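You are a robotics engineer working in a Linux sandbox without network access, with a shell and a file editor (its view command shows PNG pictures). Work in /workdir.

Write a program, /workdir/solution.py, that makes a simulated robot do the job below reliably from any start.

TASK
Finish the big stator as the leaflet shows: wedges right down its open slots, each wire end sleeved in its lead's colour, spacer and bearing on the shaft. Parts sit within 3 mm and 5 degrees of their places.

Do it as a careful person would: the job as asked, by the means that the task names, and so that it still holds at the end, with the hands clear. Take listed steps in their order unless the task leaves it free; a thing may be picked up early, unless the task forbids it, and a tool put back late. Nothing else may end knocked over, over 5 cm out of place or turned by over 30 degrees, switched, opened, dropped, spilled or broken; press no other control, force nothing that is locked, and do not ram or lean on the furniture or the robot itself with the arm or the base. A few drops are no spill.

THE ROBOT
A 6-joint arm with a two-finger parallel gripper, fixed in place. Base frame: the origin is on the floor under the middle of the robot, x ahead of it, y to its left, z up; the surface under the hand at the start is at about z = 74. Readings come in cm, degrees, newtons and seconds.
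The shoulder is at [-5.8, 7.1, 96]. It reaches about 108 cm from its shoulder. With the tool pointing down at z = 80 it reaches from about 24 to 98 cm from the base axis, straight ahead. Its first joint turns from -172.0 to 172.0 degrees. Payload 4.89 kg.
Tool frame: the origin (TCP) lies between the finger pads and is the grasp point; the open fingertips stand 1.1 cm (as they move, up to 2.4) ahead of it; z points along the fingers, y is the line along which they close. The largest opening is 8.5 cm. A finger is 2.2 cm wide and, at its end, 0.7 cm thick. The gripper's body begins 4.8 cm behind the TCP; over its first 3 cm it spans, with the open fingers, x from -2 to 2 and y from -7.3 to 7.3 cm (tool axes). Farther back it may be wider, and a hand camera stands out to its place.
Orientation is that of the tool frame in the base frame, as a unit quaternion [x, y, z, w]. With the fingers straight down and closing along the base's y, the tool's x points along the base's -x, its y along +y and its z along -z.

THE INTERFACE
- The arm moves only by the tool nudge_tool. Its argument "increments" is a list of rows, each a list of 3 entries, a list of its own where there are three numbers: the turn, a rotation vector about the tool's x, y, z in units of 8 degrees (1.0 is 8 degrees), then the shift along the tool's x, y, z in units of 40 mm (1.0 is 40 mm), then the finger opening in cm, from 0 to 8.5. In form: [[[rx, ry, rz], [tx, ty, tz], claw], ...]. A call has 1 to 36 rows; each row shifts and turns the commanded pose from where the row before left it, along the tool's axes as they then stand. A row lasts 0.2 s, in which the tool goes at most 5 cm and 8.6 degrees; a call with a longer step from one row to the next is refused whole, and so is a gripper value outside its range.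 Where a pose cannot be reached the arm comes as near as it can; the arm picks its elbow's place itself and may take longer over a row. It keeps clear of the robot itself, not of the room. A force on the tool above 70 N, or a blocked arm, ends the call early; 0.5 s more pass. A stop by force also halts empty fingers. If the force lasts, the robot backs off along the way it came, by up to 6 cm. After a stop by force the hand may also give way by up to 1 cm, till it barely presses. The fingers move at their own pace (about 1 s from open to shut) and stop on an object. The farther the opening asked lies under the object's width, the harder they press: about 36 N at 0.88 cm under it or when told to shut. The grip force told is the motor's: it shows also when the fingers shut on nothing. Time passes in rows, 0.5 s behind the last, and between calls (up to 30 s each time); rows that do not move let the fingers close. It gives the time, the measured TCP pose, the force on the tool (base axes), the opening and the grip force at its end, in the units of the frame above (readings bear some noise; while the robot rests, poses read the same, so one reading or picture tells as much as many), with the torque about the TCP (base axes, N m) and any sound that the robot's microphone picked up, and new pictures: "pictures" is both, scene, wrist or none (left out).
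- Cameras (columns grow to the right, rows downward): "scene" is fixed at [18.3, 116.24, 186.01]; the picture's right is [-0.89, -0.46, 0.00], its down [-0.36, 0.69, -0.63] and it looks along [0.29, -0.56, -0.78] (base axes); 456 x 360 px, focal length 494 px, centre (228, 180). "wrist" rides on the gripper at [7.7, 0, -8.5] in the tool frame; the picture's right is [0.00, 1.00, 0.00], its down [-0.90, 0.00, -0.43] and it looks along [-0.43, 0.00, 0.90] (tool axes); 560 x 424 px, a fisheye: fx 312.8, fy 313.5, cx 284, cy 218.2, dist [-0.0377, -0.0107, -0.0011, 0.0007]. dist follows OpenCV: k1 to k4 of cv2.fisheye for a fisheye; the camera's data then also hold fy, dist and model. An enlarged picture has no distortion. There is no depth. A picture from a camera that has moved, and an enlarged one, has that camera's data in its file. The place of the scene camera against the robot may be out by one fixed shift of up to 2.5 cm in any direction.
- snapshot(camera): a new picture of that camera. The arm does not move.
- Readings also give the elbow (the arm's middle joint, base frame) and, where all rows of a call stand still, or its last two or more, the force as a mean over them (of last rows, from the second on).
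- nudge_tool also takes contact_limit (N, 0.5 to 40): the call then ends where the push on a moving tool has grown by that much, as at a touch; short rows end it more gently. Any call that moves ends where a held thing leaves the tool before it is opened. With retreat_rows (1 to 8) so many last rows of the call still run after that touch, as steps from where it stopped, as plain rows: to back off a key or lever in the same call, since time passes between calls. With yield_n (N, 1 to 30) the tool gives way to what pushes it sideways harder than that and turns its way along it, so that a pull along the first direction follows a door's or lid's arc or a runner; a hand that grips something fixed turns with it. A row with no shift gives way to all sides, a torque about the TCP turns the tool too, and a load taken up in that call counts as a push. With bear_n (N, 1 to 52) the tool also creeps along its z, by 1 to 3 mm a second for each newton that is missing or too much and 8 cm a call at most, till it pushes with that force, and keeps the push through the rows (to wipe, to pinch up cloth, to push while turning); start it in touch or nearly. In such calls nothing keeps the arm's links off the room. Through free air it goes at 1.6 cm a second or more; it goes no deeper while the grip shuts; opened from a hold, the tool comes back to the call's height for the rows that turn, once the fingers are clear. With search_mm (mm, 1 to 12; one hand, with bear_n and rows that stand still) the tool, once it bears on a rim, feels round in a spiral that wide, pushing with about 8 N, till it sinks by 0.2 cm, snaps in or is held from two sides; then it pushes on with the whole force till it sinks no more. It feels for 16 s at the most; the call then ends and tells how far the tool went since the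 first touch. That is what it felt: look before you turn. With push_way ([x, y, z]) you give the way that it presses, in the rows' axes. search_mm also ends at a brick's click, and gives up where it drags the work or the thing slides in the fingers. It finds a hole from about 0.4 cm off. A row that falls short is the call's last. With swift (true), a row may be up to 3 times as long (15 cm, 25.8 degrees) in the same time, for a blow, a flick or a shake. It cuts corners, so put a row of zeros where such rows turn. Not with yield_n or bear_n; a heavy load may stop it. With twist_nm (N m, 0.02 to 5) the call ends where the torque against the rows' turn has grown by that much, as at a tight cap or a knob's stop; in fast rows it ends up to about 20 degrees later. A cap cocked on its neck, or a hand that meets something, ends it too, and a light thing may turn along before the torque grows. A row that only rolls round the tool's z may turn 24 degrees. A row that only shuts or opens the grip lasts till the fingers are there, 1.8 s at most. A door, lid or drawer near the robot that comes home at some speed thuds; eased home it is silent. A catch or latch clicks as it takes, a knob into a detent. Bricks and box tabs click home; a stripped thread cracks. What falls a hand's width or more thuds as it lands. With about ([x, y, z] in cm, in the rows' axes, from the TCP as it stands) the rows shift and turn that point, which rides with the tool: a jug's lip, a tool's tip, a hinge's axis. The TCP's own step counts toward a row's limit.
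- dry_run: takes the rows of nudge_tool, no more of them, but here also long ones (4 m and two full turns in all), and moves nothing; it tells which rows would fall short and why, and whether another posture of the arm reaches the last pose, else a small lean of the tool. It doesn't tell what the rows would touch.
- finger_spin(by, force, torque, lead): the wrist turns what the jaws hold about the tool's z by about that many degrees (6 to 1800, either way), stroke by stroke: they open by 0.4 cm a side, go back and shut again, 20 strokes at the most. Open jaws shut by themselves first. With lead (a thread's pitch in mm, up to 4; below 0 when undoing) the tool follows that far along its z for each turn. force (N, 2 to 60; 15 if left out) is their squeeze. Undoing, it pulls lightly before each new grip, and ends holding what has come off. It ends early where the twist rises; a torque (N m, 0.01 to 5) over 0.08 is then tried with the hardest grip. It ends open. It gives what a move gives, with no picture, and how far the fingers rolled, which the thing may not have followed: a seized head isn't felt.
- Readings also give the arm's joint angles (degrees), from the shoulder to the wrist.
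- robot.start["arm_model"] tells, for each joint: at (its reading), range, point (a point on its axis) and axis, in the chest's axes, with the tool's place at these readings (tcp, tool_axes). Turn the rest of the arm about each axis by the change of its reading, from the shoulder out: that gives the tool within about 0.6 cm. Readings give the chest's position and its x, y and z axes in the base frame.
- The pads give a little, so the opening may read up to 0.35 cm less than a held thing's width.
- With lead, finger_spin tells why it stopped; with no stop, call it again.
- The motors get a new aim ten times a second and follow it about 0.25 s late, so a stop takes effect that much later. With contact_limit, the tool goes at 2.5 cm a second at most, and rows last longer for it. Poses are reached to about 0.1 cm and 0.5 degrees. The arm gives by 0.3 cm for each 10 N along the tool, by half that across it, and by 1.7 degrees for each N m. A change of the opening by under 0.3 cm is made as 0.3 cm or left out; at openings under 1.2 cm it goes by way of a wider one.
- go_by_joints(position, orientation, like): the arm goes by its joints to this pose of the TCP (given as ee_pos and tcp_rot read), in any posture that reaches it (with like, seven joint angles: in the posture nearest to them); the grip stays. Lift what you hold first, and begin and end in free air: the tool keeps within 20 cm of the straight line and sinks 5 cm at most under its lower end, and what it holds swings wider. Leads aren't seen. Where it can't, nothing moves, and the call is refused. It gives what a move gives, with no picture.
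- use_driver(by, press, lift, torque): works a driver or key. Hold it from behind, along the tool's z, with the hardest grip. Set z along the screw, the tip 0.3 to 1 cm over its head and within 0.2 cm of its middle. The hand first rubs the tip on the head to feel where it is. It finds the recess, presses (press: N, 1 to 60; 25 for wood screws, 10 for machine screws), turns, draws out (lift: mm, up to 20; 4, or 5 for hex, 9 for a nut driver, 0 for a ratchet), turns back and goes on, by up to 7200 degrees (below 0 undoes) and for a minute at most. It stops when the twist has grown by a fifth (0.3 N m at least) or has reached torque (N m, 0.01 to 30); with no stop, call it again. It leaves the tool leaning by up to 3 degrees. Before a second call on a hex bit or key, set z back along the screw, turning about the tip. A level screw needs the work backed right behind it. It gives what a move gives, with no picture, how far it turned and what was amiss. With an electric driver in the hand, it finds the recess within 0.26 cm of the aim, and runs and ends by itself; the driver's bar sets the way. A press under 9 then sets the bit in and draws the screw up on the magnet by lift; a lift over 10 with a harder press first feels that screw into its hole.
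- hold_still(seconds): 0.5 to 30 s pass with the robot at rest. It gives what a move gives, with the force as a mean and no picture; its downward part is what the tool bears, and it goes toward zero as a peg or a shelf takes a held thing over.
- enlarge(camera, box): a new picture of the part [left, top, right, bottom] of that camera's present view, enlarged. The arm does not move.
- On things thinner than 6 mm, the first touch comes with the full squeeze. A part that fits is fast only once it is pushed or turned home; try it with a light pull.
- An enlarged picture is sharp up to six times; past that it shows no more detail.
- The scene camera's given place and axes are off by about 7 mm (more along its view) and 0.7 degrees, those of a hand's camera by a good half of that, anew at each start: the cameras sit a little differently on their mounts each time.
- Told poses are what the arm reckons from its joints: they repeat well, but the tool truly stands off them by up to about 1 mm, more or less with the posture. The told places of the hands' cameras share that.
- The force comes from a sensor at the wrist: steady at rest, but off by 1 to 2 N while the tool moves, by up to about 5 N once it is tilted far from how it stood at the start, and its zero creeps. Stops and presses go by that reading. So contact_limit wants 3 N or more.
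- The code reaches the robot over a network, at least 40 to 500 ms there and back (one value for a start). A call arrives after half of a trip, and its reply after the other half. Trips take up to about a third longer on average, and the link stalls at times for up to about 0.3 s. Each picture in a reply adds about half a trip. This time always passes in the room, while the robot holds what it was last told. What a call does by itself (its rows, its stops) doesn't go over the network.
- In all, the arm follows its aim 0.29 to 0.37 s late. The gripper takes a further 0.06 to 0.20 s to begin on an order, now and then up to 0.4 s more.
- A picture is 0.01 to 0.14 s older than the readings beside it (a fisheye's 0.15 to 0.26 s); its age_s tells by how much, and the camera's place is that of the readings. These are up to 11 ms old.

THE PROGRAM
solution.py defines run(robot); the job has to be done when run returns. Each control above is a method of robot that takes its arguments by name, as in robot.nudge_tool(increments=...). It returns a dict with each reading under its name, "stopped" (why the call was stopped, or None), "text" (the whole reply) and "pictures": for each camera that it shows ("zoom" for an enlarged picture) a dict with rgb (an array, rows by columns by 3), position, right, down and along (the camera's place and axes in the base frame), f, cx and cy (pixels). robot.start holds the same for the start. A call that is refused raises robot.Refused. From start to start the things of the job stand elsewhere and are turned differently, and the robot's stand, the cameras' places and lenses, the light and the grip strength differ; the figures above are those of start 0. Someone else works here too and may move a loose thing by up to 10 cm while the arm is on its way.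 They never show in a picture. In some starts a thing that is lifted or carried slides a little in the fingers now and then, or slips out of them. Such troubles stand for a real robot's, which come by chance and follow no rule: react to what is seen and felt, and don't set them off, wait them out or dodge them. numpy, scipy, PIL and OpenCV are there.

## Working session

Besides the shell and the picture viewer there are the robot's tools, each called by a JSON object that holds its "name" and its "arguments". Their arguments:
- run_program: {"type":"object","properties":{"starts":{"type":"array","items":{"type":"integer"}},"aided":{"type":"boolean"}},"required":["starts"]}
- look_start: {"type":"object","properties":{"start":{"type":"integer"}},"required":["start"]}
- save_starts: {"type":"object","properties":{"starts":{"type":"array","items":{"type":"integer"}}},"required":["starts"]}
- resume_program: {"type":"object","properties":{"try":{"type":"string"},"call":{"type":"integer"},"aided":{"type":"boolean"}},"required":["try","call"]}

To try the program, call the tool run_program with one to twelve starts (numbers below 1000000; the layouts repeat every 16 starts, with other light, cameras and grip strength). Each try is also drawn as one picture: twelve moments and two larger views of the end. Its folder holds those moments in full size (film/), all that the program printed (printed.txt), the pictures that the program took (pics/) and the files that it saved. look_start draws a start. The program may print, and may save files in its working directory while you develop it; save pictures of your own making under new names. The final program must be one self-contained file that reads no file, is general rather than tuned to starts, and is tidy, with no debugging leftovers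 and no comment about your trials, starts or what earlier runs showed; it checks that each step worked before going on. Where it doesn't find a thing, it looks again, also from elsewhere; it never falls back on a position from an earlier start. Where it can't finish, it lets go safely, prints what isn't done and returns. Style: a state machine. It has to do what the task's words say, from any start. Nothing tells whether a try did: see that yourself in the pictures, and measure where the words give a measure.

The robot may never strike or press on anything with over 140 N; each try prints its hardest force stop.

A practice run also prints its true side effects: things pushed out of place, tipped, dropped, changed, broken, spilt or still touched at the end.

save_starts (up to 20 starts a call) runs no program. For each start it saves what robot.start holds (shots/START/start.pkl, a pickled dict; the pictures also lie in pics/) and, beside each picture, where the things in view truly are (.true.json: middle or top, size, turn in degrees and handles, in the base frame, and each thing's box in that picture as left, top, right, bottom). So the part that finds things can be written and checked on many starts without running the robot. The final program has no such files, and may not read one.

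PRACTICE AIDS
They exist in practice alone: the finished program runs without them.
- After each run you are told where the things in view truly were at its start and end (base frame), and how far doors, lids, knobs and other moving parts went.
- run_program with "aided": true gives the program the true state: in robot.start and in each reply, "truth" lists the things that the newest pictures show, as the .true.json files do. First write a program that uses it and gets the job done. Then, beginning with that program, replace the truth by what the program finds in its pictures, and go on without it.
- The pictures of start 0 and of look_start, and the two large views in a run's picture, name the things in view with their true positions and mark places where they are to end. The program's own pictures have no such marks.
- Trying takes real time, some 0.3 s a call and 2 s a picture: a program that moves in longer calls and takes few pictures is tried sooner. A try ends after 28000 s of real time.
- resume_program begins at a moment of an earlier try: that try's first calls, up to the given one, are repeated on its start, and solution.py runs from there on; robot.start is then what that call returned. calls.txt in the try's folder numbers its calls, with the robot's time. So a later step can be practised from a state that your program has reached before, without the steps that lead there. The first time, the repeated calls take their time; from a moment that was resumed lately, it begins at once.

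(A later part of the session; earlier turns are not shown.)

View /workdir/m.png

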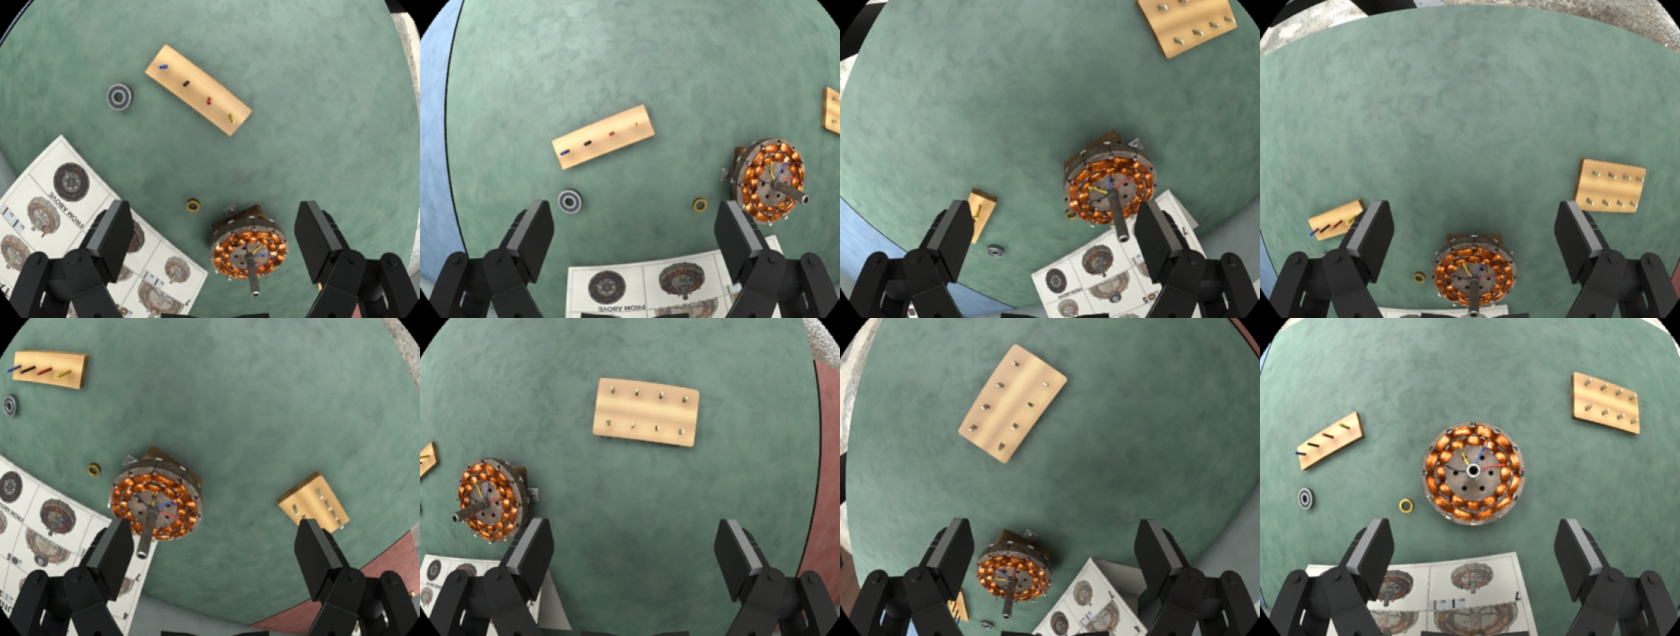

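```bash
cd /workdir && ls && ls dev && cat dev/build.sh && wc -l dev/p*.py
```

```text
data
dev
dev_v1
dev_v2
dev_v3
m.png
m2.png
m3.png
m_scene.png
m_wrist.png
pics
runs
shots
solution.py
start0
an5.py
ba0.py
ba1.py
base.py
brief.py
build.sh
coarse.py
dbg.py
e1.py
e2.py
e3.py
e4.py
e5.py
e6.py
ed.py
edge.py
last.sh
load.py
mont.py
p1_vision.py
p2_parts.py
p3_hand.py
p4_job.py
show.py
sv.py
t1.py
t10.py
t11.py
t12.py
t13.py
t14.py
t15.py
t16.py
t17.py
t18.py
t19.py
t2.py
t20.py
t21.py
t22.py
t23.py
t24.py
t25.py
t26.py
t27.py
t28.py
t29.py
t3.py
t30.py
t4.py
t5.py
t6.py
t7.py
t8.py
t9.py
x0.py
x1.py
x2.py
x3.py
x4.py
x5.py
x6.py
x7.py
x8.py
#!/bin/sh
# build.sh [final|extra.py]
cd /workdir/dev
if [ "$1" = final ]; then cat p1_vision.py p2_parts.py p3_hand.py p4_job.py | grep -v '#dbg' > ../solution.py
else cat p1_vision.py p2_parts.py p3_hand.py p4_job.py dbg.py $1 > ../solution.py; fi
python3 -c "import ast;ast.parse(open('/workdir/solution.py').read())"
  286 dev/p1_vision.py
  415 dev/p2_parts.py
  216 dev/p3_hand.py
  602 dev/p4_job.py
 1519 total
```

```bash
cd /workdir && sed -n 1,420p dev/p4_job.py
```

```text
# ---------------------------------------------------------------- the table

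class Table:
    """What is known to stand on the table, and the room that it leaves."""

    def __init__(self, stator, overview):
        self.stator, self.overview = stator, overview
        self.top = stator.at[2] - CORE_HEIGHT
        self.tint = table_hue(overview, stator)
        self.leaflet = find_leaflet(overview, self.tint, stator) or stator @ Pose([9, 0, -CORE_HEIGHT])
        self.places = {}
        self.standing = {block: np.ones(len(block.stands), bool) for block in BLOCKS}
        self.fitted = []  # (kind, place of its lower end)
        for thing in (*BLOCKS, SPACER, BEARING):
            self.spot(overview, thing, stator.at, 45)

    def on_top(self, place):
        return np.r_[place[:2], self.top]

    def spot(self, view, thing, centre, half):
        """Looks for a block or a ring in the picture and notes its pose."""
        find = find_block if isinstance(thing, Block) else find_ring
        pose = find(view, self.tint, self.on_top(centre), half, thing)
        if pose:
            self.places[thing] = pose
        return pose

    def polar(self, point):
        """The distance from the shaft and the angle round it, which is 180 at the front."""
        own = self.stator.inverse()(point)
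        return np.hypot(*own[:2]), bearing_of(own) % 360

    def beside_block(self, block, points):
        x, y, _ = self.places[block].inverse()(points).T
        return np.maximum(abs(x) - block.size[0] / 2, abs(y) - block.size[1] / 2)

    def level_under(self, point):
        """The height of the table or of the block at this place."""
        on_block = any(self.beside_block(block, point) < 0 for block in BLOCKS if block in self.places)
        return self.top + BLOCK_HEIGHT * on_block

    def posts(self):
        """The pegs, and the parts that are fitted or known to wait: (foot, height, radius)."""
        parts = self.fitted + [(kind, self.places[kind].at) for kind in (SPACER, BEARING) if kind in self.places]
        parts += [(kind, self.places[kind.block](stand)) for kind in (WEDGE, SLEEVE) if kind.block in self.places
                  for stand in kind.block.stands[self.standing[kind.block]]]
        pegs = self.places[PEG_BLOCK](PEG_BLOCK.stands) if PEG_BLOCK in self.places else []
        return [(foot, kind.height, kind.radius) for kind, foot in parts] + [(foot, PEG_HEIGHT, 0.25) for foot in pegs]

    def gaps(self, points, floor=-np.inf):
        """The distance from each point to the nearest thing that rises over the floor."""
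        stator = self.stator
        posts = self.posts() + [(stator(UP * CORE_BOTTOM), WINDING_TOP - CORE_BOTTOM, CORE_R + 0.1),
                                (stator.at, SHOULDER_TOP, SPACER.radius), (stator.at, SHAFT_TOP, 0.8)]
        posts += [(stator(WIRE_R * heading(angle)), WIRE_TIP, 0.3) for angle in WIRE_ANGLES]
        x, y, z = points.T
        gaps = [np.maximum(np.hypot(x - foot[0], y - foot[1]) - radius, abs(z - foot[2] - height / 2) - height / 2)
                for foot, height, radius in posts if foot[2] + height > floor]
        gaps += [np.maximum(self.beside_block(block, points), z - self.top - BLOCK_HEIGHT)
                 for block in BLOCKS if block in self.places and self.top + BLOCK_HEIGHT > floor]
        if stator.at[2] > floor:
            gaps.append(np.maximum(abs(stator.inverse()(points)[:, :2]).max(1) - STAND_HALF, z - stator.at[2]))
        back, aside, up = self.leaflet.inverse()(points).T
        return np.min(gaps + [np.maximum(abs(aside) - 24, 0.45 * up - 0.89 * back)], 0)

    def lookouts(self, near):
        """Places that between them show the whole table, the nearest first."""
        places = [self.on_top(self.stator(r * heading(a)))
                  for r, angles in ((14, (90, 180, 270)), (32, (70, 120, 180, 240, 290))) for a in angles]
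        return [self.on_top(near)] + sorted(places, key=lambda place: np.linalg.norm((place - near)[:2]))

    def free_place(self, near):
        """A place on the bare table in front of the stator, with room all round."""
        places = np.array([self.on_top(self.stator(r * heading(a)))
                           for r in range(15, 25, 3) for a in range(120, 241, 10)])
        around = places[:, None] + np.vstack([circle(0, r, 12)[0] for r in (2, 5, 8)])
        bare = is_table(sample(self.overview.rgb, self.overview.project(around)), self.tint).mean(1)
        merit = np.minimum(self.gaps(places + UP * 0.1), 11) + 15 * bare - 0.08 * np.linalg.norm(places - near, axis=1)
        return places[np.argmax(merit)]


# ---------------------------------------------------------------- the job

@dataclass
class Task:
    name: str
    kind: Kind
    angle: float = 0.0
    colour: str = ""
    done: bool = False


class Job:
    """The state machine. Each state is a method that returns the next one.

    survey -> choose -> find -> pick -> carry -> insert -> seat or check -> tick_off -> choose ... -> park
    A part that has fallen goes find -> search -> pick or gather, and by way of lay_down
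    where it lies awkwardly. Any trouble leads to recover.
    """

    MOST_TROUBLES = 20  # with one part
    ROUND = 13.0  # parts are carried round the stator at this distance from its shaft
    FLAT_LEAN = 60.0  # of the tool, where it takes a lying part by its end

    def __init__(self, robot):
        self.robot, self.hand = robot, Hand(robot)
        self.table = self.stator = None
        self.stations, self.befores = [], []  # stops that overlook the table, and how it looked from them
        self.tasks, self.task = [], None
        self.troubles = 0
        self.mislaid = False
        self.part = None  # its pose where it stands or lies
        self.held = None  # its pose in the tool frame
        self.tone = None  # its colour
        self.mouth = None
        self.random = np.random.default_rng(0)

    def run(self):
        state = self.survey
        while state:
            log("STATE", state.__name__, self.task and self.task.name)  #dbg
            note(job=self, state=state.__name__)  #dbg
            try:
                state = state()
            except (Retry, self.robot.Refused) as trouble:
                print(f"{self.task.name if self.task else 'survey'}: {trouble}")
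                log("RETRY", trouble)  #dbg
                self.troubles += 1
                state = self.recover if self.troubles < self.MOST_TROUBLES + 8 else None
        left = [task.name for task in self.tasks if not task.done] if self.tasks else ["everything"]
        print("Not done: " + ", ".join(left) if left else "The stator is finished.")

    # ---- moving about

    @property
    def cruise(self):
        """The TCP's height at which the hand clears the shaft."""
        return self.stator.at[2] + SHAFT_TOP + 6.5

    def room(self, stop, opening, floor=-np.inf):
        """How far hand and wrist stay clear of things at this stop."""
        points = Pose(stop[0], pointing_down(*stop[1:]))(hand_hull(round(opening, 1)))
        return min(self.table.gaps(points, floor).min(), self.table.gaps(self.hand.wrist(*stop)).min() - 6)

    def merit(self, stop, opening, floor):
        """Ranks the ways to stand at a place: room and reach first, then the least turn."""
        place, yaw, lean = stop
        roll = abs(self.hand.roll(*stop))
        reach = self.hand.spare_reach(place + 3 * UP, yaw, lean)
        return min(self.room(stop, opening, floor), reach, (165 - roll) / 10, 1.5) * (1 - roll / 900)

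    def route(self, place, yaw, lean, height):
        """Stops that lead up to the height, round the stator's front and to above the place."""
        hand = self.hand
        (r0, a0), (r1, a1) = self.table.polar(hand.at), self.table.polar(place)
        a0, a1 = a1 if r0 < 2 else a0, a0 if r1 < 2 else a1
        ends = np.array([[r0, a0, swing_of(hand.at, hand.yaw), hand.lean], [r1, a1, swing_of(place, yaw), lean]])
        steps = np.linspace(*ends, int((np.ptp(ends, axis=0) / [8, 20, 30, 20]).max()) + 3)
        stops = [(np.r_[hand.at[:2], max(hand.at[2], height)], hand.yaw, hand.lean)]
        for i, (r, angle, swing, tilt) in enumerate(steps):
            at = self.stator(max(r, self.ROUND * hand.holds) * heading(angle))
            at[2] = max(height, hand.at[2] * (i == 0), place[2] * (i == len(steps) - 1))
            stops.append((at, bearing_of(at) + swing, tilt))
        stops.append((np.r_[place[:2], max(place[2], height)], yaw, lean))
        return [hand.within_reach(*stop) for stop in stops]

    def go(self, place, yaw, lean=0.0):
        """Goes to the place: the empty hand over everything, a part no higher than it needs to."""
        hand = self.hand
        lowest = self.cruise
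        if hand.holds:
            over_stator = max(self.table.polar(at)[0] < CORE_R + 3 for at in (hand.at, place))
            lowest = self.stator.at[2] + np.linalg.norm(self.held.at) + 2.0 + 2.5 * (over_stator and self.mislaid)
        for height in np.arange(lowest, self.cruise + 7, 3):
            stops = self.route(place, yaw, lean, height)
            if min(self.room(stop, hand.width) for stop in stops[:-1]) > 2:
                break
        hand.travel(*stops, (place, yaw, lean))

    def look_from(self, stop):
        hand = self.hand
        hand.opening = hand.WIDEST
        self.go(*hand.within_reach(*stop))
        hand.send([hand.row()])
        return hand.look()

    def look_at(self, place, turn_by=0):
        """A picture of the place, from another side after each trouble."""
        yaw = bearing_of(place) + (0, 35, -35)[(self.troubles + turn_by) % 3]
        place = self.hand.viewpoint(self.table.on_top(place), 33, yaw, 0)[0]
        return self.look_from((np.r_[place[:2], self.cruise], yaw, 0))

    # ---- seeing things

    def locate(self, thing):
        """Looks for a block or a ring where it was last seen, then all over the table."""
        table = self.table
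        near = table.places[thing].at if thing in table.places else self.hand.at
        for i, lookout in enumerate(table.lookouts(near)):
            view = self.look_at(lookout, i)
            pose = table.spot(view, thing, lookout, 24)
            if pose and np.linalg.norm(pose.at - lookout) > 6:
                view = self.look_at(pose.at, i)
                pose = table.spot(view, thing, pose.at, 16)
            if pose and isinstance(thing, Block):
                pose = fit_block(view, pose, thing)
            if pose:
                return pose
        table.places.pop(thing, None)
        return None

    def see_stands(self, kind):
        """Finds the kind's block; gives the parts that stand in it by colour, the clearest one of each."""
        table, block = self.table, kind.block
        pose = self.locate(block)
        if pose is None:
            self.troubles += 4
            raise Retry(f"can't find the {block.name}")
        view = self.hand.zoom(pose(box(*block.size, 0, 5)))
        table.places[block] = pose = fit_block(view, pose, block) or pose
        found = [stands_at(view, pose @ Pose(stand), kind, 0.15) for stand in block.stands]
        scores = np.array([score for _, score in found])
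        table.standing[block] = scores > 0.47
        log("  stands", scores)  #dbg
        return {sleeve_colour(view, found[i][0], table.tint) if kind is SLEEVE else "": pose @ Pose(block.stands[i])
                for i in np.argsort(scores) if table.standing[block][i]}

    def see_part(self, pose):
        """An enlarged picture of the task's part at this pose, and the image in which its edges show."""
        kind = self.task.kind
        view = self.hand.zoom(pose(box(kind.width + 0.6, kind.width + 0.6, 0, kind.height)))
        return view, view.rgb if kind.block else grey(view.rgb)

    def see_held(self, *spans, least=0.25):
        """Measures the part in the fingers: whether it has slid down, and where it is within the spans."""
        hand, kind = self.hand, self.task.kind
        if not hand.holds:
            raise Retry("it slipped out")
        pose, score = hand.pose @ self.held, 1.0
        view, image = self.see_part(pose)
        if self.held.axes[2, 2] < -0.92:
            top, aside = far_end(kind.edges) if kind.block else kind.edges, 0.06 * hand.axes[:, 1]
            firm = seek(view, grey(view.rgb), top, pose, 0.15 * UP, aside)[1]
            slid, loose = seek(view, grey(view.rgb), top, Pose(pose.at - 0.6 * UP, pose.axes), 0.4 * UP, aside)
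            if loose > firm + 0.08:
                log("  SLID", firm, loose, slid.at - pose.at)  #dbg
                pose = Pose(np.r_[pose.at[:2], slid.at[2]], pose.axes)
        if spans:
            pose, score = seek(view, image, only(kind.edges, lambda z: z < 1.4), pose, *spans)
            log("  held", (hand.pose @ self.held).inverse()(pose.at), score, hand.width)  #dbg
        truth_near(hand, pose @ Pose(UP * kind.height / 2), kind.name)  #dbg
        self.held = hand.pose.inverse() @ pose
        self.tone = np.median(tones(view, pose, kind), 0)
        if score < least:
            raise Retry("it sits badly in the fingers")

    def see_stator(self):
        """The stator as the camera sees it from here, which takes out the arm's own error."""
        own, outward = stator_edges([task.angle for task in self.tasks if task.kind is WEDGE and not task.done])
        close = np.linalg.norm((self.stator(own) - self.hand.at)[:, :2], axis=1) < 8
        own, outward = own[close], outward[close]
        view = self.hand.zoom(self.stator(own))

        def edges(view, pose):
            return own, level_normals(view, pose(own), outward @ pose.axes.T)[1]

        pose, share = fit(view, grey(view.rgb), edges, self.stator, [0.1, 0.1, 0, 0, 0, 0], (0.15, 0.08, 0.05), 4)
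        log("  stator", pose.at - self.stator.at, share, len(own))  #dbg
        return pose if share * len(own) > 20 and np.linalg.norm(pose.at - self.stator.at) < 0.25 else self.stator

    def mouth_on(self, stator):
        """Where the task's part goes in; x is the way of a wedge's broad side."""
        kind, angle = self.task.kind, self.task.angle
        if kind is WEDGE:
            return stator @ level(SLOT_R * heading(angle), angle + 90)
        if kind is SLEEVE:
            return stator @ level(WIRE_R * heading(angle) + UP * WIRE_TIP, angle + 180)
        return stator @ Pose(UP * SHAFT_TOP)

    @property
    def home(self):
        """The pose in which the task's part is to end."""
        return Pose(np.r_[self.mouth.at[:2], self.stator.at[2] + self.task.kind.foot], self.mouth.axes)

    # ---- states

    def survey(self):
        """Finds the stator, calibrates the hand camera on it, reads its leads and looks over the table."""
        hand = self.hand
        rough = None
        if self.troubles % 2 == 0:
            scene = View(self.robot.snapshot(camera="scene")["pictures"]["scene"])
            rough = find_stator(scene, np.array([45, 0, 81.0]), 90)
        if rough is None:
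            rough = 70 * heading((30, 0, 60, -30)[self.troubles // 2 % 4]) + 81 * UP
        hand.travel(hand.within_reach(*hand.viewpoint(rough, 40, bearing_of(rough), 8)))
        overview = hand.look()
        rough = find_stator(overview, rough, 30)
        if rough is None:
            raise Retry("can't find the stator")
        rough = rough - UP * 0.55
        azimuth = bearing_of(rough) + (0, 25, -25)[self.troubles % 3]
        views = []
        for yaw, lean, distance in ((0, 10, 28), (-80, 0, 26), (0, -20, 28), (80, 0, 26)):
            hand.travel(hand.within_reach(*hand.viewpoint(rough + UP, distance, azimuth + yaw, lean)))
            views.append(hand.zoom(np.vstack([circle(rough, 7.3, 12)[0], rough + UP * 9])))
        stator, _ = calibrate(views, rough, 2.0)

        hand.opening = 0
        hand.travel((stator(UP * (SHAFT_TOP + 5 + finger_reach(0))), azimuth, 0),
                    (stator(UP * (SHAFT_TOP + 1 + finger_reach(0))), azimuth, 0))
        if not hand.feel_down(1.8):
            raise Retry("can't feel the shaft")
        felt = np.r_[stator.at[:2], hand.at[2] - finger_reach(0) - SHAFT_TOP]
        log("  felt", felt[2], stator.at[2])  #dbg
        hand.shift(UP * 3, pace=1)
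        self.stator, hand.mount = calibrate(views, felt, 0.01)
        self.table = Table(self.stator, overview.correct(hand.mount))
        leads = read_leads(views, self.stator, self.table.tint)

        self.stations = [hand.viewpoint(self.stator([x, y, -CORE_HEIGHT]), 38, self.stator.yaw + yaw, lean)
                         for x, y, yaw, lean in ((-2, -16, 60, 0), (-2, -22, 0, 15), (-6, -6, -40, -10), (-18, 0, 0, 15),
                                                 (-6, 6, 40, -10), (-2, 24, 0, 15), (-2, 18, -60, 0), (1, 0, 0, 25))]
        self.befores = [self.look_from(stop) for stop in self.stations]
        self.tasks = ([Task(f"wedge at {angle} degrees", WEDGE, angle) for angle in SLOT_ORDER]
                      + [Task("spacer", SPACER), Task("bearing", BEARING)]
                      + [Task(f"{colour} sleeve", SLEEVE, leads[colour], colour) for colour in SLEEVE_ORDER])
        return self.choose

    def choose(self):
        task = next((task for task in self.tasks if not task.done), None)
        if task is not self.task:
            self.task, self.troubles, self.mislaid = task, 0, False
        return self.find if task and self.troubles < self.MOST_TROUBLES else self.park

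    def find(self):
        """Finds the part where it waits: a ring on the table, a wedge or sleeve in its block."""
        kind = self.task.kind
        self.part = self.see_stands(kind).get(self.task.colour) if kind.block else self.locate(kind)
        return self.search if self.part is None or (kind is WEDGE and self.mislaid) else self.pick

    def pick(self):
        """Takes the standing part by its top."""
        hand, table, kind, part = self.hand, self.table, self.task.kind, self.part
        grasp = UP * (kind.height - kind.held)
        table.places.pop(kind, None)
        if kind.block:
            stands = table.places[kind.block](kind.block.stands)
            table.standing[kind.block] &= np.linalg.norm(stands - part.at, axis=1) > 0.5

        def merit(stop):
            askew = abs(wrap(stop[1] - part.yaw, 180)) * kind.slender
            return self.merit(stop, kind.opening, part.at[2] + kind.height - kind.held) - 0.04 * abs(stop[2]) - 0.02 * askew

        place, yaw, lean = max(((part.at + grasp - pointing_down(yaw, lean)[:, 2] * finger_reach(kind.width), yaw, lean)
                                for yaw in part.yaw + np.arange(0, 360, 180 if kind is WEDGE else 10)
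                                for lean in (0, -5, -10, -15, -20, 10, 20)), key=merit)
        grasp = place - part.at
        hand.opening = kind.opening
        self.go(place + UP * (kind.held + 1.5), yaw, lean)

        part = level(part.at, yaw)
        view, image = self.see_part(part)
        if kind.block:
            part, score = stands_at(view, part, kind, 0.35)
        else:
            part, score = seek(view, image, kind.edges, part, *(0.35 * part.axes.T[:2]))
        log("  part", part.at, part.at - self.part.at, score, yaw, lean)  #dbg
        if score < 0.3:
            raise Retry("it isn't where it was")
        hand.settle(part.at + grasp + UP * (kind.held + 0.4))
        if not hand.shift(-UP * (kind.held + 0.4), pace=0.3, contact_limit=5):
            raise Retry("the fingers met something")
        hand.grip(0)
        if abs(hand.width - kind.width) > 0.2:
            hand.grip(kind.opening)
            raise Retry("it isn't in the fingers")
        self.held = hand.pose.inverse() @ part
        hand.shift(UP * 3.0, pace=0.3)
        self.see_held(0.15 * part.axes[:, 0], 0.12 * part.axes[:, 1])
        return self.carry

    def search(self):
        """Finds a fallen part by what has changed since the survey, and sees how it lies."""
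        table, kind, spare = self.table, self.task.kind, self.part
        if kind is WEDGE:
            self.see_stands(SLEEVE)
        for ring in (SPACER, BEARING):
            if ring in table.places:
                self.locate(ring)
        views = [self.look_from(stop) for stop in self.stations]
        self.mouth = self.mouth_on(self.stator)
        log_strays(self)  #dbg
        changes = Changes(views, self.befores, table.on_top(self.stator.at), kind, table.posts())
        for votes, middle, axis in changes.strays():
            ground = table.level_under(middle)
            if spare and ground > table.top:
                continue  # it is easier to take once the block is empty
            if np.linalg.norm((middle - self.mouth.at)[:2]) < 0.4 and abs(axis[2]) > 0.95:
                return self.seat if kind.push_fit else self.check
            stands = changes.fit(np.r_[middle[:2], ground + kind.height / 2], UP, [1, 1, 0], 0)
            lies = changes.fit(np.r_[middle[:2], ground + 0.25], heading(bearing_of(axis)), [1, 1, 0], [1, 1, 0])
            log("  stray", votes, middle, axis, stands[0], lies[0])  #dbg
            if kind is SLEEVE and stands[0] > 0.85 * votes:
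                self.part = level(np.r_[stands[1][:2], ground], bearing_of(middle))
                return self.pick
            if kind.slender and lies[0] > 0.85 * votes:
                self.part = Stray(np.r_[lies[1][:2], ground], lies[2], flat=True)
            else:
                self.part = Stray(np.r_[middle[:2], max(middle[2] - 0.45, ground)], axis, flat=False)
            return self.gather
        if spare is None:
            self.troubles += 4
            raise Retry("can't find it")
        return self.pick

    def grasps(self, stray):
        """The ways to take a fallen part, each (stop, opening, liking)."""
```

```bash
cd /workdir && sed -n 420,602p dev/p4_job.py
```

```text
        """The ways to take a fallen part, each (stop, opening, liking)."""
        kind = self.task.kind
        extent = kind.height / 2 * np.hypot(*stray.axis[:2]) * kind.slender
        along = bearing_of(stray.axis)

        def grasp(ahead, yaw, lean, opening, liking):
            corner = [-np.sign(lean) * (FINGER_HALF - 0.5 * (lean < self.FLAT_LEAN)), 0, finger_reach(opening)]
            place = stray.at + ahead * heading(yaw) - pointing_down(yaw, lean) @ corner
            return (place, yaw, lean), opening, liking

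        for yaw in along + np.arange(0, 360, 180 if extent > 0.6 else 20):
            if stray.flat:
                yield grasp(kind.height / 2 - 0.7, yaw, self.FLAT_LEAN, 1.8, 0.6)
            for lean in (0, -15, 15, -30, 30, 45):
                for ahead in np.linspace(-1, 1, 5) * (extent - 0.3 + 0.7 * (lean == 0)) if extent > 0.6 else [0]:
                    for opening, liking in ((kind.width + 1.4, 0.0), (kind.width + 0.8, -0.35)):
                        yield grasp(ahead, yaw, lean, opening, liking - 0.1 * abs(ahead) - 0.012 * abs(lean))
                if extent > 1.4:
                    yield grasp(0, yaw + 90, lean, kind.height + 1.0, -0.4 - 0.012 * abs(lean))

    def gather(self):
        """Takes up a fallen part: by its end with the tool laid over, else as there is room."""
        hand, kind, stray = self.hand, self.task.kind, self.part
        merits, likings = np.array([(self.merit(stop, opening, stray.at[2] + 0.8), liking)
                                    for stop, opening, liking in self.grasps(stray)]).T
        likings += np.minimum(merits, 1) + 0.06 * self.troubles * self.random.random(len(merits))
        choice = int(np.argmax(np.where(merits > 0, likings, merits - 9)))
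        (place, yaw, lean), hand.opening, _ = list(self.grasps(stray))[choice]
        log("  grasp", stray.flat, choice, merits[choice], wrap(yaw - bearing_of(stray.axis)), lean, hand.opening)  #dbg
        if merits[choice] < -0.15:
            self.troubles += 4
            raise Retry("there is no room to take it")
        self.go(place - 3 * pointing_down(yaw, lean / 2)[:, 2], yaw, lean)

        if stray.flat:
            view = hand.zoom(circle(stray.at, 3.0, 12)[0])
            seen, score = lies_at(view, level(stray.at, bearing_of(stray.axis)), kind, 0.45)
            log("  lies", seen.at - stray.at, wrap(seen.yaw - bearing_of(stray.axis)), score)  #dbg
            if score > 0.3:
                stray = Stray(seen.at, seen.axes[:, 0], flat=True)
        (place, yaw, lean), opening, _ = list(self.grasps(stray))[choice]
        hand.travel((place + UP * 1.5, yaw, lean))
        hand.settle(place + UP * 1.2, 0.08)
        hand.feel_down(1.9)
        sunk = UP * (hand.at[2] - place[2])
        log("  touched", sunk[2])  #dbg
        if not stray.flat: hand.zoom(circle(stray.at, 3.0, 12)[0])  #dbg
        hand.grip(0)

        along, side = heading(hand.yaw), heading(hand.yaw + 90)
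        on_edge = hand.width < 0.44
        axes = np.stack([-UP, side, along] if on_edge else [side, UP, along], 1)
        middle = stray.at + sunk + UP * (0.3 if on_edge else kind.width / 2)
        self.held = hand.pose.inverse() @ Pose(middle - along * kind.height / 2, axes)
        if hand.width < 0.2 or not hand.shift(UP * 1.5, pace=0.3, contact_limit=12):
            hand.grip(opening)
            raise Retry("it isn't in the fingers")
        hand.shift(-2 * pointing_down(yaw, lean / 2)[:, 2])
        if lean < self.FLAT_LEAN:
            return self.lay_down
        self.see_held(0.3 * along, 0.15 * side, least=0.5)
        return self.carry

    def lay_down(self):
        """Lays what the fingers hold on a free place of the table, and tips it over if it stands."""
        hand = self.hand
        self.troubles += 1
        self.mislaid = True
        place = self.table.free_place(hand.at)
        yaw = bearing_of(place) + (0 if hand.width > 1 else 90)
        lean = hand.lean if self.task.kind.slender or self.troubles % 2 else 40
        self.go(place + UP * 4 - pointing_down(yaw, lean)[:, 2] * finger_reach(hand.width), yaw, lean)
        hand.feel_down(5.0)
        hand.grip(min(hand.width + 1.2, hand.WIDEST))
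        hand.shift(UP * 1.6, 2.5 * hand.axes[:, 1], UP * 3, pace=0.4)
        return self.choose

    def carry(self):
        """Brings the part upright over its mouth."""
        kind, mouth = self.task.kind, self.mouth_on(self.stator)
        up = self.held.axes[:, 2]
        lean = np.degrees(np.arctan2(up[0], -up[2]))
        yaws = [mouth.yaw]
        if kind is WEDGE:
            yaws = mouth.yaw - bearing_of(pointing_down(0, lean) @ self.held.axes[:, 0]) + np.array([0, 180])
        stops = [(mouth.at + UP * 2 - pointing_down(yaw, lean) @ self.held.at, yaw, lean) for yaw in yaws]
        self.go(*max(stops, key=lambda stop: self.merit(stop, kind.width, self.stator.at[2] + 6)))
        return self.insert

    def insert(self):
        """Sets the part into its mouth; where it lands on the rim, tries the places round about."""
        hand, kind = self.hand, self.task.kind
        self.mouth = mouth = self.mouth_on(self.see_stator())
        self.see_held()
        entry = mouth.at - hand.axes @ self.held.at
        for step in ((0, 0), (0, 1), (0, -1), (1, 0), (-1, 0), (1, 1), (-1, -1), (1, -1), (-1, 1),
                     (0, 2), (0, -2), (2, 0), (-2, 0)):
            hand.settle(entry + mouth.axes @ np.r_[np.multiply(step, kind.play), 0.3])
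            if not hand.holds or hand.press(entry[2] - 0.45, 6 if kind is SLEEVE else 11) < 0.15:
                break
            log("  missed", step)  #dbg
            hand.relax()
            hand.shift(UP * 0.3)
        else:
            raise Retry("it doesn't go in")
        if not hand.holds:
            raise Retry("it slipped out")
        depth = 0.75 if kind.push_fit else mouth.at[2] - self.home.at[2] + 0.1
        left = hand.press(entry[2] - depth, 13 if kind.push_fit else 5)
        log("  inserted", left)  #dbg
        hand.relax()
        if left > 0.45 and hand.holds and not kind.push_fit:
            raise Retry("it doesn't go down")
        hand.grip(hand.width + 1.0)
        hand.shift(UP * (kind.held + 0.8))
        return self.seat if kind.push_fit else self.check

    def seat(self):
        """Pushes a wedge or the bearing home with the fingertips, and feels that it is."""
        hand, kind = self.hand, self.task.kind
        goal = self.home.at + UP * kind.height
        if kind is WEDGE:
            opening, yaw = 0, self.mouth.yaw + 90
            goal -= 0.5 * heading(yaw)
        else:
            opening, yaw = 1.8, self.mouth.yaw
        goal[2] += finger_reach(opening)
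        above = goal + UP * (self.mouth.at[2] - self.home.at[2] + 0.2)
        if np.linalg.norm((hand.at - above)[:2]) > 4 or hand.at[2] > above[2] + 3:
            self.go(above + UP * 2, yaw)
        hand.travel((np.r_[hand.at[:2], above[2] + 2], hand.yaw, hand.lean))
        hand.opening = opening
        hand.travel((above + UP * 2, yaw, 0), (above, yaw, 0))
        hand.settle(above, 0.06)
        hand.press(goal[2], 48)
        if hand.push < 40:
            hand.shift(-UP * 0.3, pace=0.15, rest=2)
        proud, push = hand.at[2] - goal[2], hand.push
        log("  seated", proud, push)  #dbg
        hand.shift(UP * 3)
        if proud > 0.22:
            self.troubles += 4
            return self.seat if self.troubles < self.MOST_TROUBLES else self.park
        if proud < -0.22 or push < 3:
            raise Retry("it isn't in its place")
        return self.tick_off

    def check(self):
        """Sees that a sleeve or the spacer sits where it should; where it doesn't show, looks from other sides."""
        hand, home = self.hand, self.home
        hand.shift(UP * 2, pace=1)
        for attempt in range(3):
            if attempt or np.linalg.norm((hand.at - home.at)[:2]) > 4:
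                yaw = self.mouth.yaw + (0, 40, -40)[attempt]
                self.go(np.r_[hand.viewpoint(home.at, 24, yaw, 0)[0][:2], self.cruise], yaw)
            view, _ = self.see_part(home)
            unlike = np.median(np.linalg.norm(tones(view, home, self.task.kind) - self.tone, axis=1))
            log("  check []", unlike)  #dbg
            if unlike < 0.35:
                return self.tick_off
        raise Retry("it isn't in its place")

    def tick_off(self):
        self.task.done = True
        self.table.fitted.append((self.task.kind, self.home.at))
        return self.choose

    def recover(self):
        """Gets the hand clear and empty."""
        hand = self.hand
        self.mislaid = True
        hand.shift(UP * 3)
        if not self.tasks:
            return self.survey if self.troubles < 8 else None
        return self.lay_down if hand.holds else self.choose

    def park(self):
        self.look_at(self.stator([-8, 0, 0]))
        return None


def run(robot):
    Job(robot).run()
```

```bash
cd /workdir && cat dev/p3_hand.py
```

```text
# ---------------------------------------------------------------- the hand

FINGER_HALF = 1.1


def finger_reach(opening):
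    """How far the fingertips stand ahead of the TCP."""
    return 2.38 - 5.7 + np.sqrt(5.7 ** 2 - (opening / 2 - 0.62) ** 2)


def swing_of(place, yaw):
    """The yaw against the way from the robot, counted so that the last joint doesn't pass its limit."""
    return wrap(yaw - bearing_of(place) + 10) - 10


@lru_cache
def hand_hull(opening):
    """Points that fill the fingers with their gap, the body and the camera, in the tool frame."""
    def slab(x, y, z, spacing):
        across = (np.linspace(*span, int(np.ptp(span) / spacing) + 2) for span in (x, y))
        return np.stack(np.meshgrid(*across, z), -1).reshape(-1, 3)

    slabs = [slab((3, 11.5), (-2.5, 2.5), (-7, -9, -11), 1.0)]
    for behind in np.r_[0:8:0.8, 8:25:1.5]:
        wide = max(opening / 2 + np.interp(behind, [0, 1.6, 2.5, 7.2], [0.7, 0.9, 2.0, 3.1]),
                   np.interp(behind, [2.5, 7.2, 10, 17], [0, 6.0, 7.3, 5.5]))
        deep = np.interp(behind, [1.8, 4, 7.2, 10, 13], [FINGER_HALF, 1.8, 2.0, 3.8, 5.0])
        slabs.append(slab((-deep, deep), (-wide, wide), finger_reach(opening) - behind, max(0.4, behind / 7)))
    return np.vstack(slabs)


class Hand:
    """Moves the tool in the base frame and takes calibrated pictures."""

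    STIFFNESS = 22.0  # N per cm along the tool
    WIDEST = 8.5
    CAMERA_AT = np.array([7.7, 0.0, -8.37])
    FLANGE, WRIST_LINK, WRIST_ASIDE, ARM = 24.2, 10.0, 13.4, 81.5

    def __init__(self, robot):
        self.robot = robot
        self.reply = robot.start
        self.opening = self.WIDEST
        self.zero = 0.0
        self.mount = np.zeros(7)
        self.base = np.add(robot.start["chest position"], robot.start["arm_model"]["point"][0])
        self.lens = robot.start["pictures"]["wrist"]
        self.camera = Pose(self.CAMERA_AT, self.axes.T @ View(self.lens).axes)
        self.offsets = []
        self.view(self.lens)

    @property
    def at(self):
        return np.array(self.reply["ee_pos"]) - np.mean(self.offsets, 0)

    @property
    def axes(self):
        return Rotation.from_quat(self.reply["tcp_rot"]).as_matrix()

    @property
    def pose(self):
        return Pose(self.at, self.axes)

    @property
    def yaw(self):
        return bearing_of(np.cross(self.axes[:, 1], UP))

    @property
    def lean(self):
        z = self.axes[:, 2]
        return float(np.degrees(np.arctan2(-z @ heading(self.yaw), -z[2])))

    @property
    def width(self):
        return self.reply["gripper_width"]

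    @property
    def push(self):
        return self.reply["force"][2] - self.zero

    @property
    def holds(self):
        return self.opening == 0 and self.width > 0.12

    def wrist(self, place, yaw, lean):
        """The middles of the three wrist joints with the tool at this stop."""
        along = pointing_down(yaw, lean)[:, 2]
        last = place - self.FLANGE * along
        out = last - self.base
        left = heading(bearing_of(out) + np.degrees(np.arccos(min(self.WRIST_ASIDE / np.hypot(*out[:2]), 1))))
        middle = last + self.WRIST_LINK * unit(np.cross(left, along))
        return np.array([middle - self.WRIST_ASIDE * left, middle, last])

    def roll(self, place, yaw, lean):
        """The last joint's angle with the tool at this stop."""
        _, middle, last = self.wrist(place, yaw, lean)
        return bearing_of((middle - last) @ pointing_down(yaw, lean))

    def spare_reach(self, place, yaw, lean):
        return self.ARM - np.linalg.norm(self.wrist(place, yaw, lean)[0] - self.base)

    def within_reach(self, place, yaw, lean):
        """The stop, drawn toward the robot as far as the arm needs."""
        while self.spare_reach(place, yaw, lean) < 0.3 and np.hypot(*place[:2]) > 40:
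            place = place - 0.25 * heading(bearing_of(place))
        return place, yaw, lean

    def send(self, rows, **options):
        """Runs the rows; tells whether they ran to their end."""
        for i in range(0, len(rows), 36):
            self.reply = self.robot.nudge_tool(increments=rows[i:i + 36], **options)
            moved(self, options)  #dbg
            if self.reply["stopped"]:
                return False
        return True

    def row(self, rotvec=(0, 0, 0), shift=(0, 0, 0)):
        return [[float(a) / 8 for a in rotvec], [float(s) / 4 for s in shift], float(self.opening)]

    def travel(self, *stops, pace=3.2):
        """Goes in straight lines through the stops, each (place, yaw, lean)."""
        at, axes, lean = self.at, self.axes, self.lean
        yaw = bearing_of(at) + swing_of(at, self.yaw)
        rows = []
        for place, to_yaw, to_lean in stops:
            to_yaw = bearing_of(place) + swing_of(place, to_yaw)
            n = int(max(np.linalg.norm(place - at) / pace, np.hypot(to_yaw - yaw, to_lean - lean) / 7.0)) + 1
            for k in range(1, n + 1):
                then = pointing_down(yaw + (to_yaw - yaw) * k / n, lean + (to_lean - lean) * k / n)
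                rotvec = Rotation.from_matrix(axes.T @ then).as_rotvec(degrees=True)
                rows.append(self.row(rotvec, axes.T @ (place - at) / n))
                axes = then
            at, yaw, lean = place, to_yaw, to_lean
        held = self.holds
        if not self.send(rows + [self.row()]):
            raise Retry("it slipped out" if held and not self.holds else "the arm was stopped on its way")

    def shift(self, *legs, pace=0.5, rest=1, **options):
        """Shifts the tool by one leg after the other (base axes), `pace` cm a row."""
        rows = []
        for leg in legs:
            n = int(np.linalg.norm(leg) / pace - 1e-6) + 1
            rows += [self.row(shift=self.axes.T @ leg / n)] * n
        return self.send(rows + [self.row()] * rest, **options)

    def settle(self, goal, within=0.04):
        """Brings the TCP exactly to the goal, in free air, and takes the force there as zero.

        The joints stick on small steps, so each correction rides on the same small loop.
        """
        aside = 0.4 * heading(bearing_of(goal) + 90)
        for _ in range(6):
            self.shift(0.6 * UP + aside, goal - self.at - aside, -0.6 * UP, pace=0.4, rest=2)
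            error = goal - self.at
            if np.hypot(*error[:2]) < within and abs(error[2]) < 2 * within:
                break
        self.zero = self.reply["force"][2]
        log("  settle", _ + 1, error)  #dbg

    def press(self, height, most):
        """Lowers the TCP to the height against up to `most` newtons; tells how much way is left."""
        free = True
        for _ in range(60):
            left, before = self.at[2] - height, self.at[2]
            if left < 0.04 or self.push > most:
                break
            if free:
                free = self.shift(-UP * left, pace=0.1 if left < 1.5 else 0.2, rest=2, contact_limit=4)
            else:
                step = np.clip(min(left, (most - self.push) / self.STIFFNESS), 0.12, 0.3)
                self.shift(-UP * step, pace=0.15, rest=2)
                free = self.push < 2.5 and before - self.at[2] > 0.6 * step
            log("  press", self.at[2] - height, self.push)  #dbg
        return self.at[2] - height

    def feel_down(self, depth):
        """Lowers the tool by up to `depth` till it touches something; tells whether it did."""
        return not self.shift(-UP * depth, pace=0.15, rest=2, contact_limit=4)

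    def relax(self):
        """Takes the push off what the tool rests on."""
        for _ in range(3):
            if self.push > 2:
                self.shift(UP * self.push / self.STIFFNESS, rest=2)

    def grip(self, opening):
        self.opening = opening
        self.send([self.row()])

    def viewpoint(self, target, distance, yaw, lean):
        """The stop from which the camera looks straight at the target."""
        axes = pointing_down(yaw, lean)
        return target - axes @ self.camera(UP * distance), yaw, lean

    def view(self, picture):
        """The picture as a view. Its camera also shows how far the TCP's reading is offset."""
        view = View(picture, self.mount)
        self.offsets.append(self.reply["ee_pos"] + self.axes @ self.CAMERA_AT - view.told_at)
        shown(view, self)  #dbg
        return view

    def look(self):
        return self.view(self.robot.snapshot(camera="wrist")["pictures"]["wrist"])

    def zoom(self, points, margin=8):
        """An enlarged picture that holds these points."""
        camera = self.pose @ self.camera
        now = dict(self.lens, position=camera.at, **dict(zip(("right", "down", "along"), camera.axes.T)))
        pixels = View(now, self.mount).project(np.reshape(points, (-1, 3)))
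        size = np.array(self.lens["rgb"].shape[1::-1])
        half = min(max(np.ptp(pixels, axis=0).max() / 2 + margin, 47), size.min() / 2)
        middle = np.clip((pixels.min(0) + pixels.max(0)) / 2, half, size - half)
        frame = [int(v) for v in (*(middle - half), *(middle + half))]
        return self.view(self.robot.enlarge(camera="wrist", box=frame)["pictures"]["zoom"])
```

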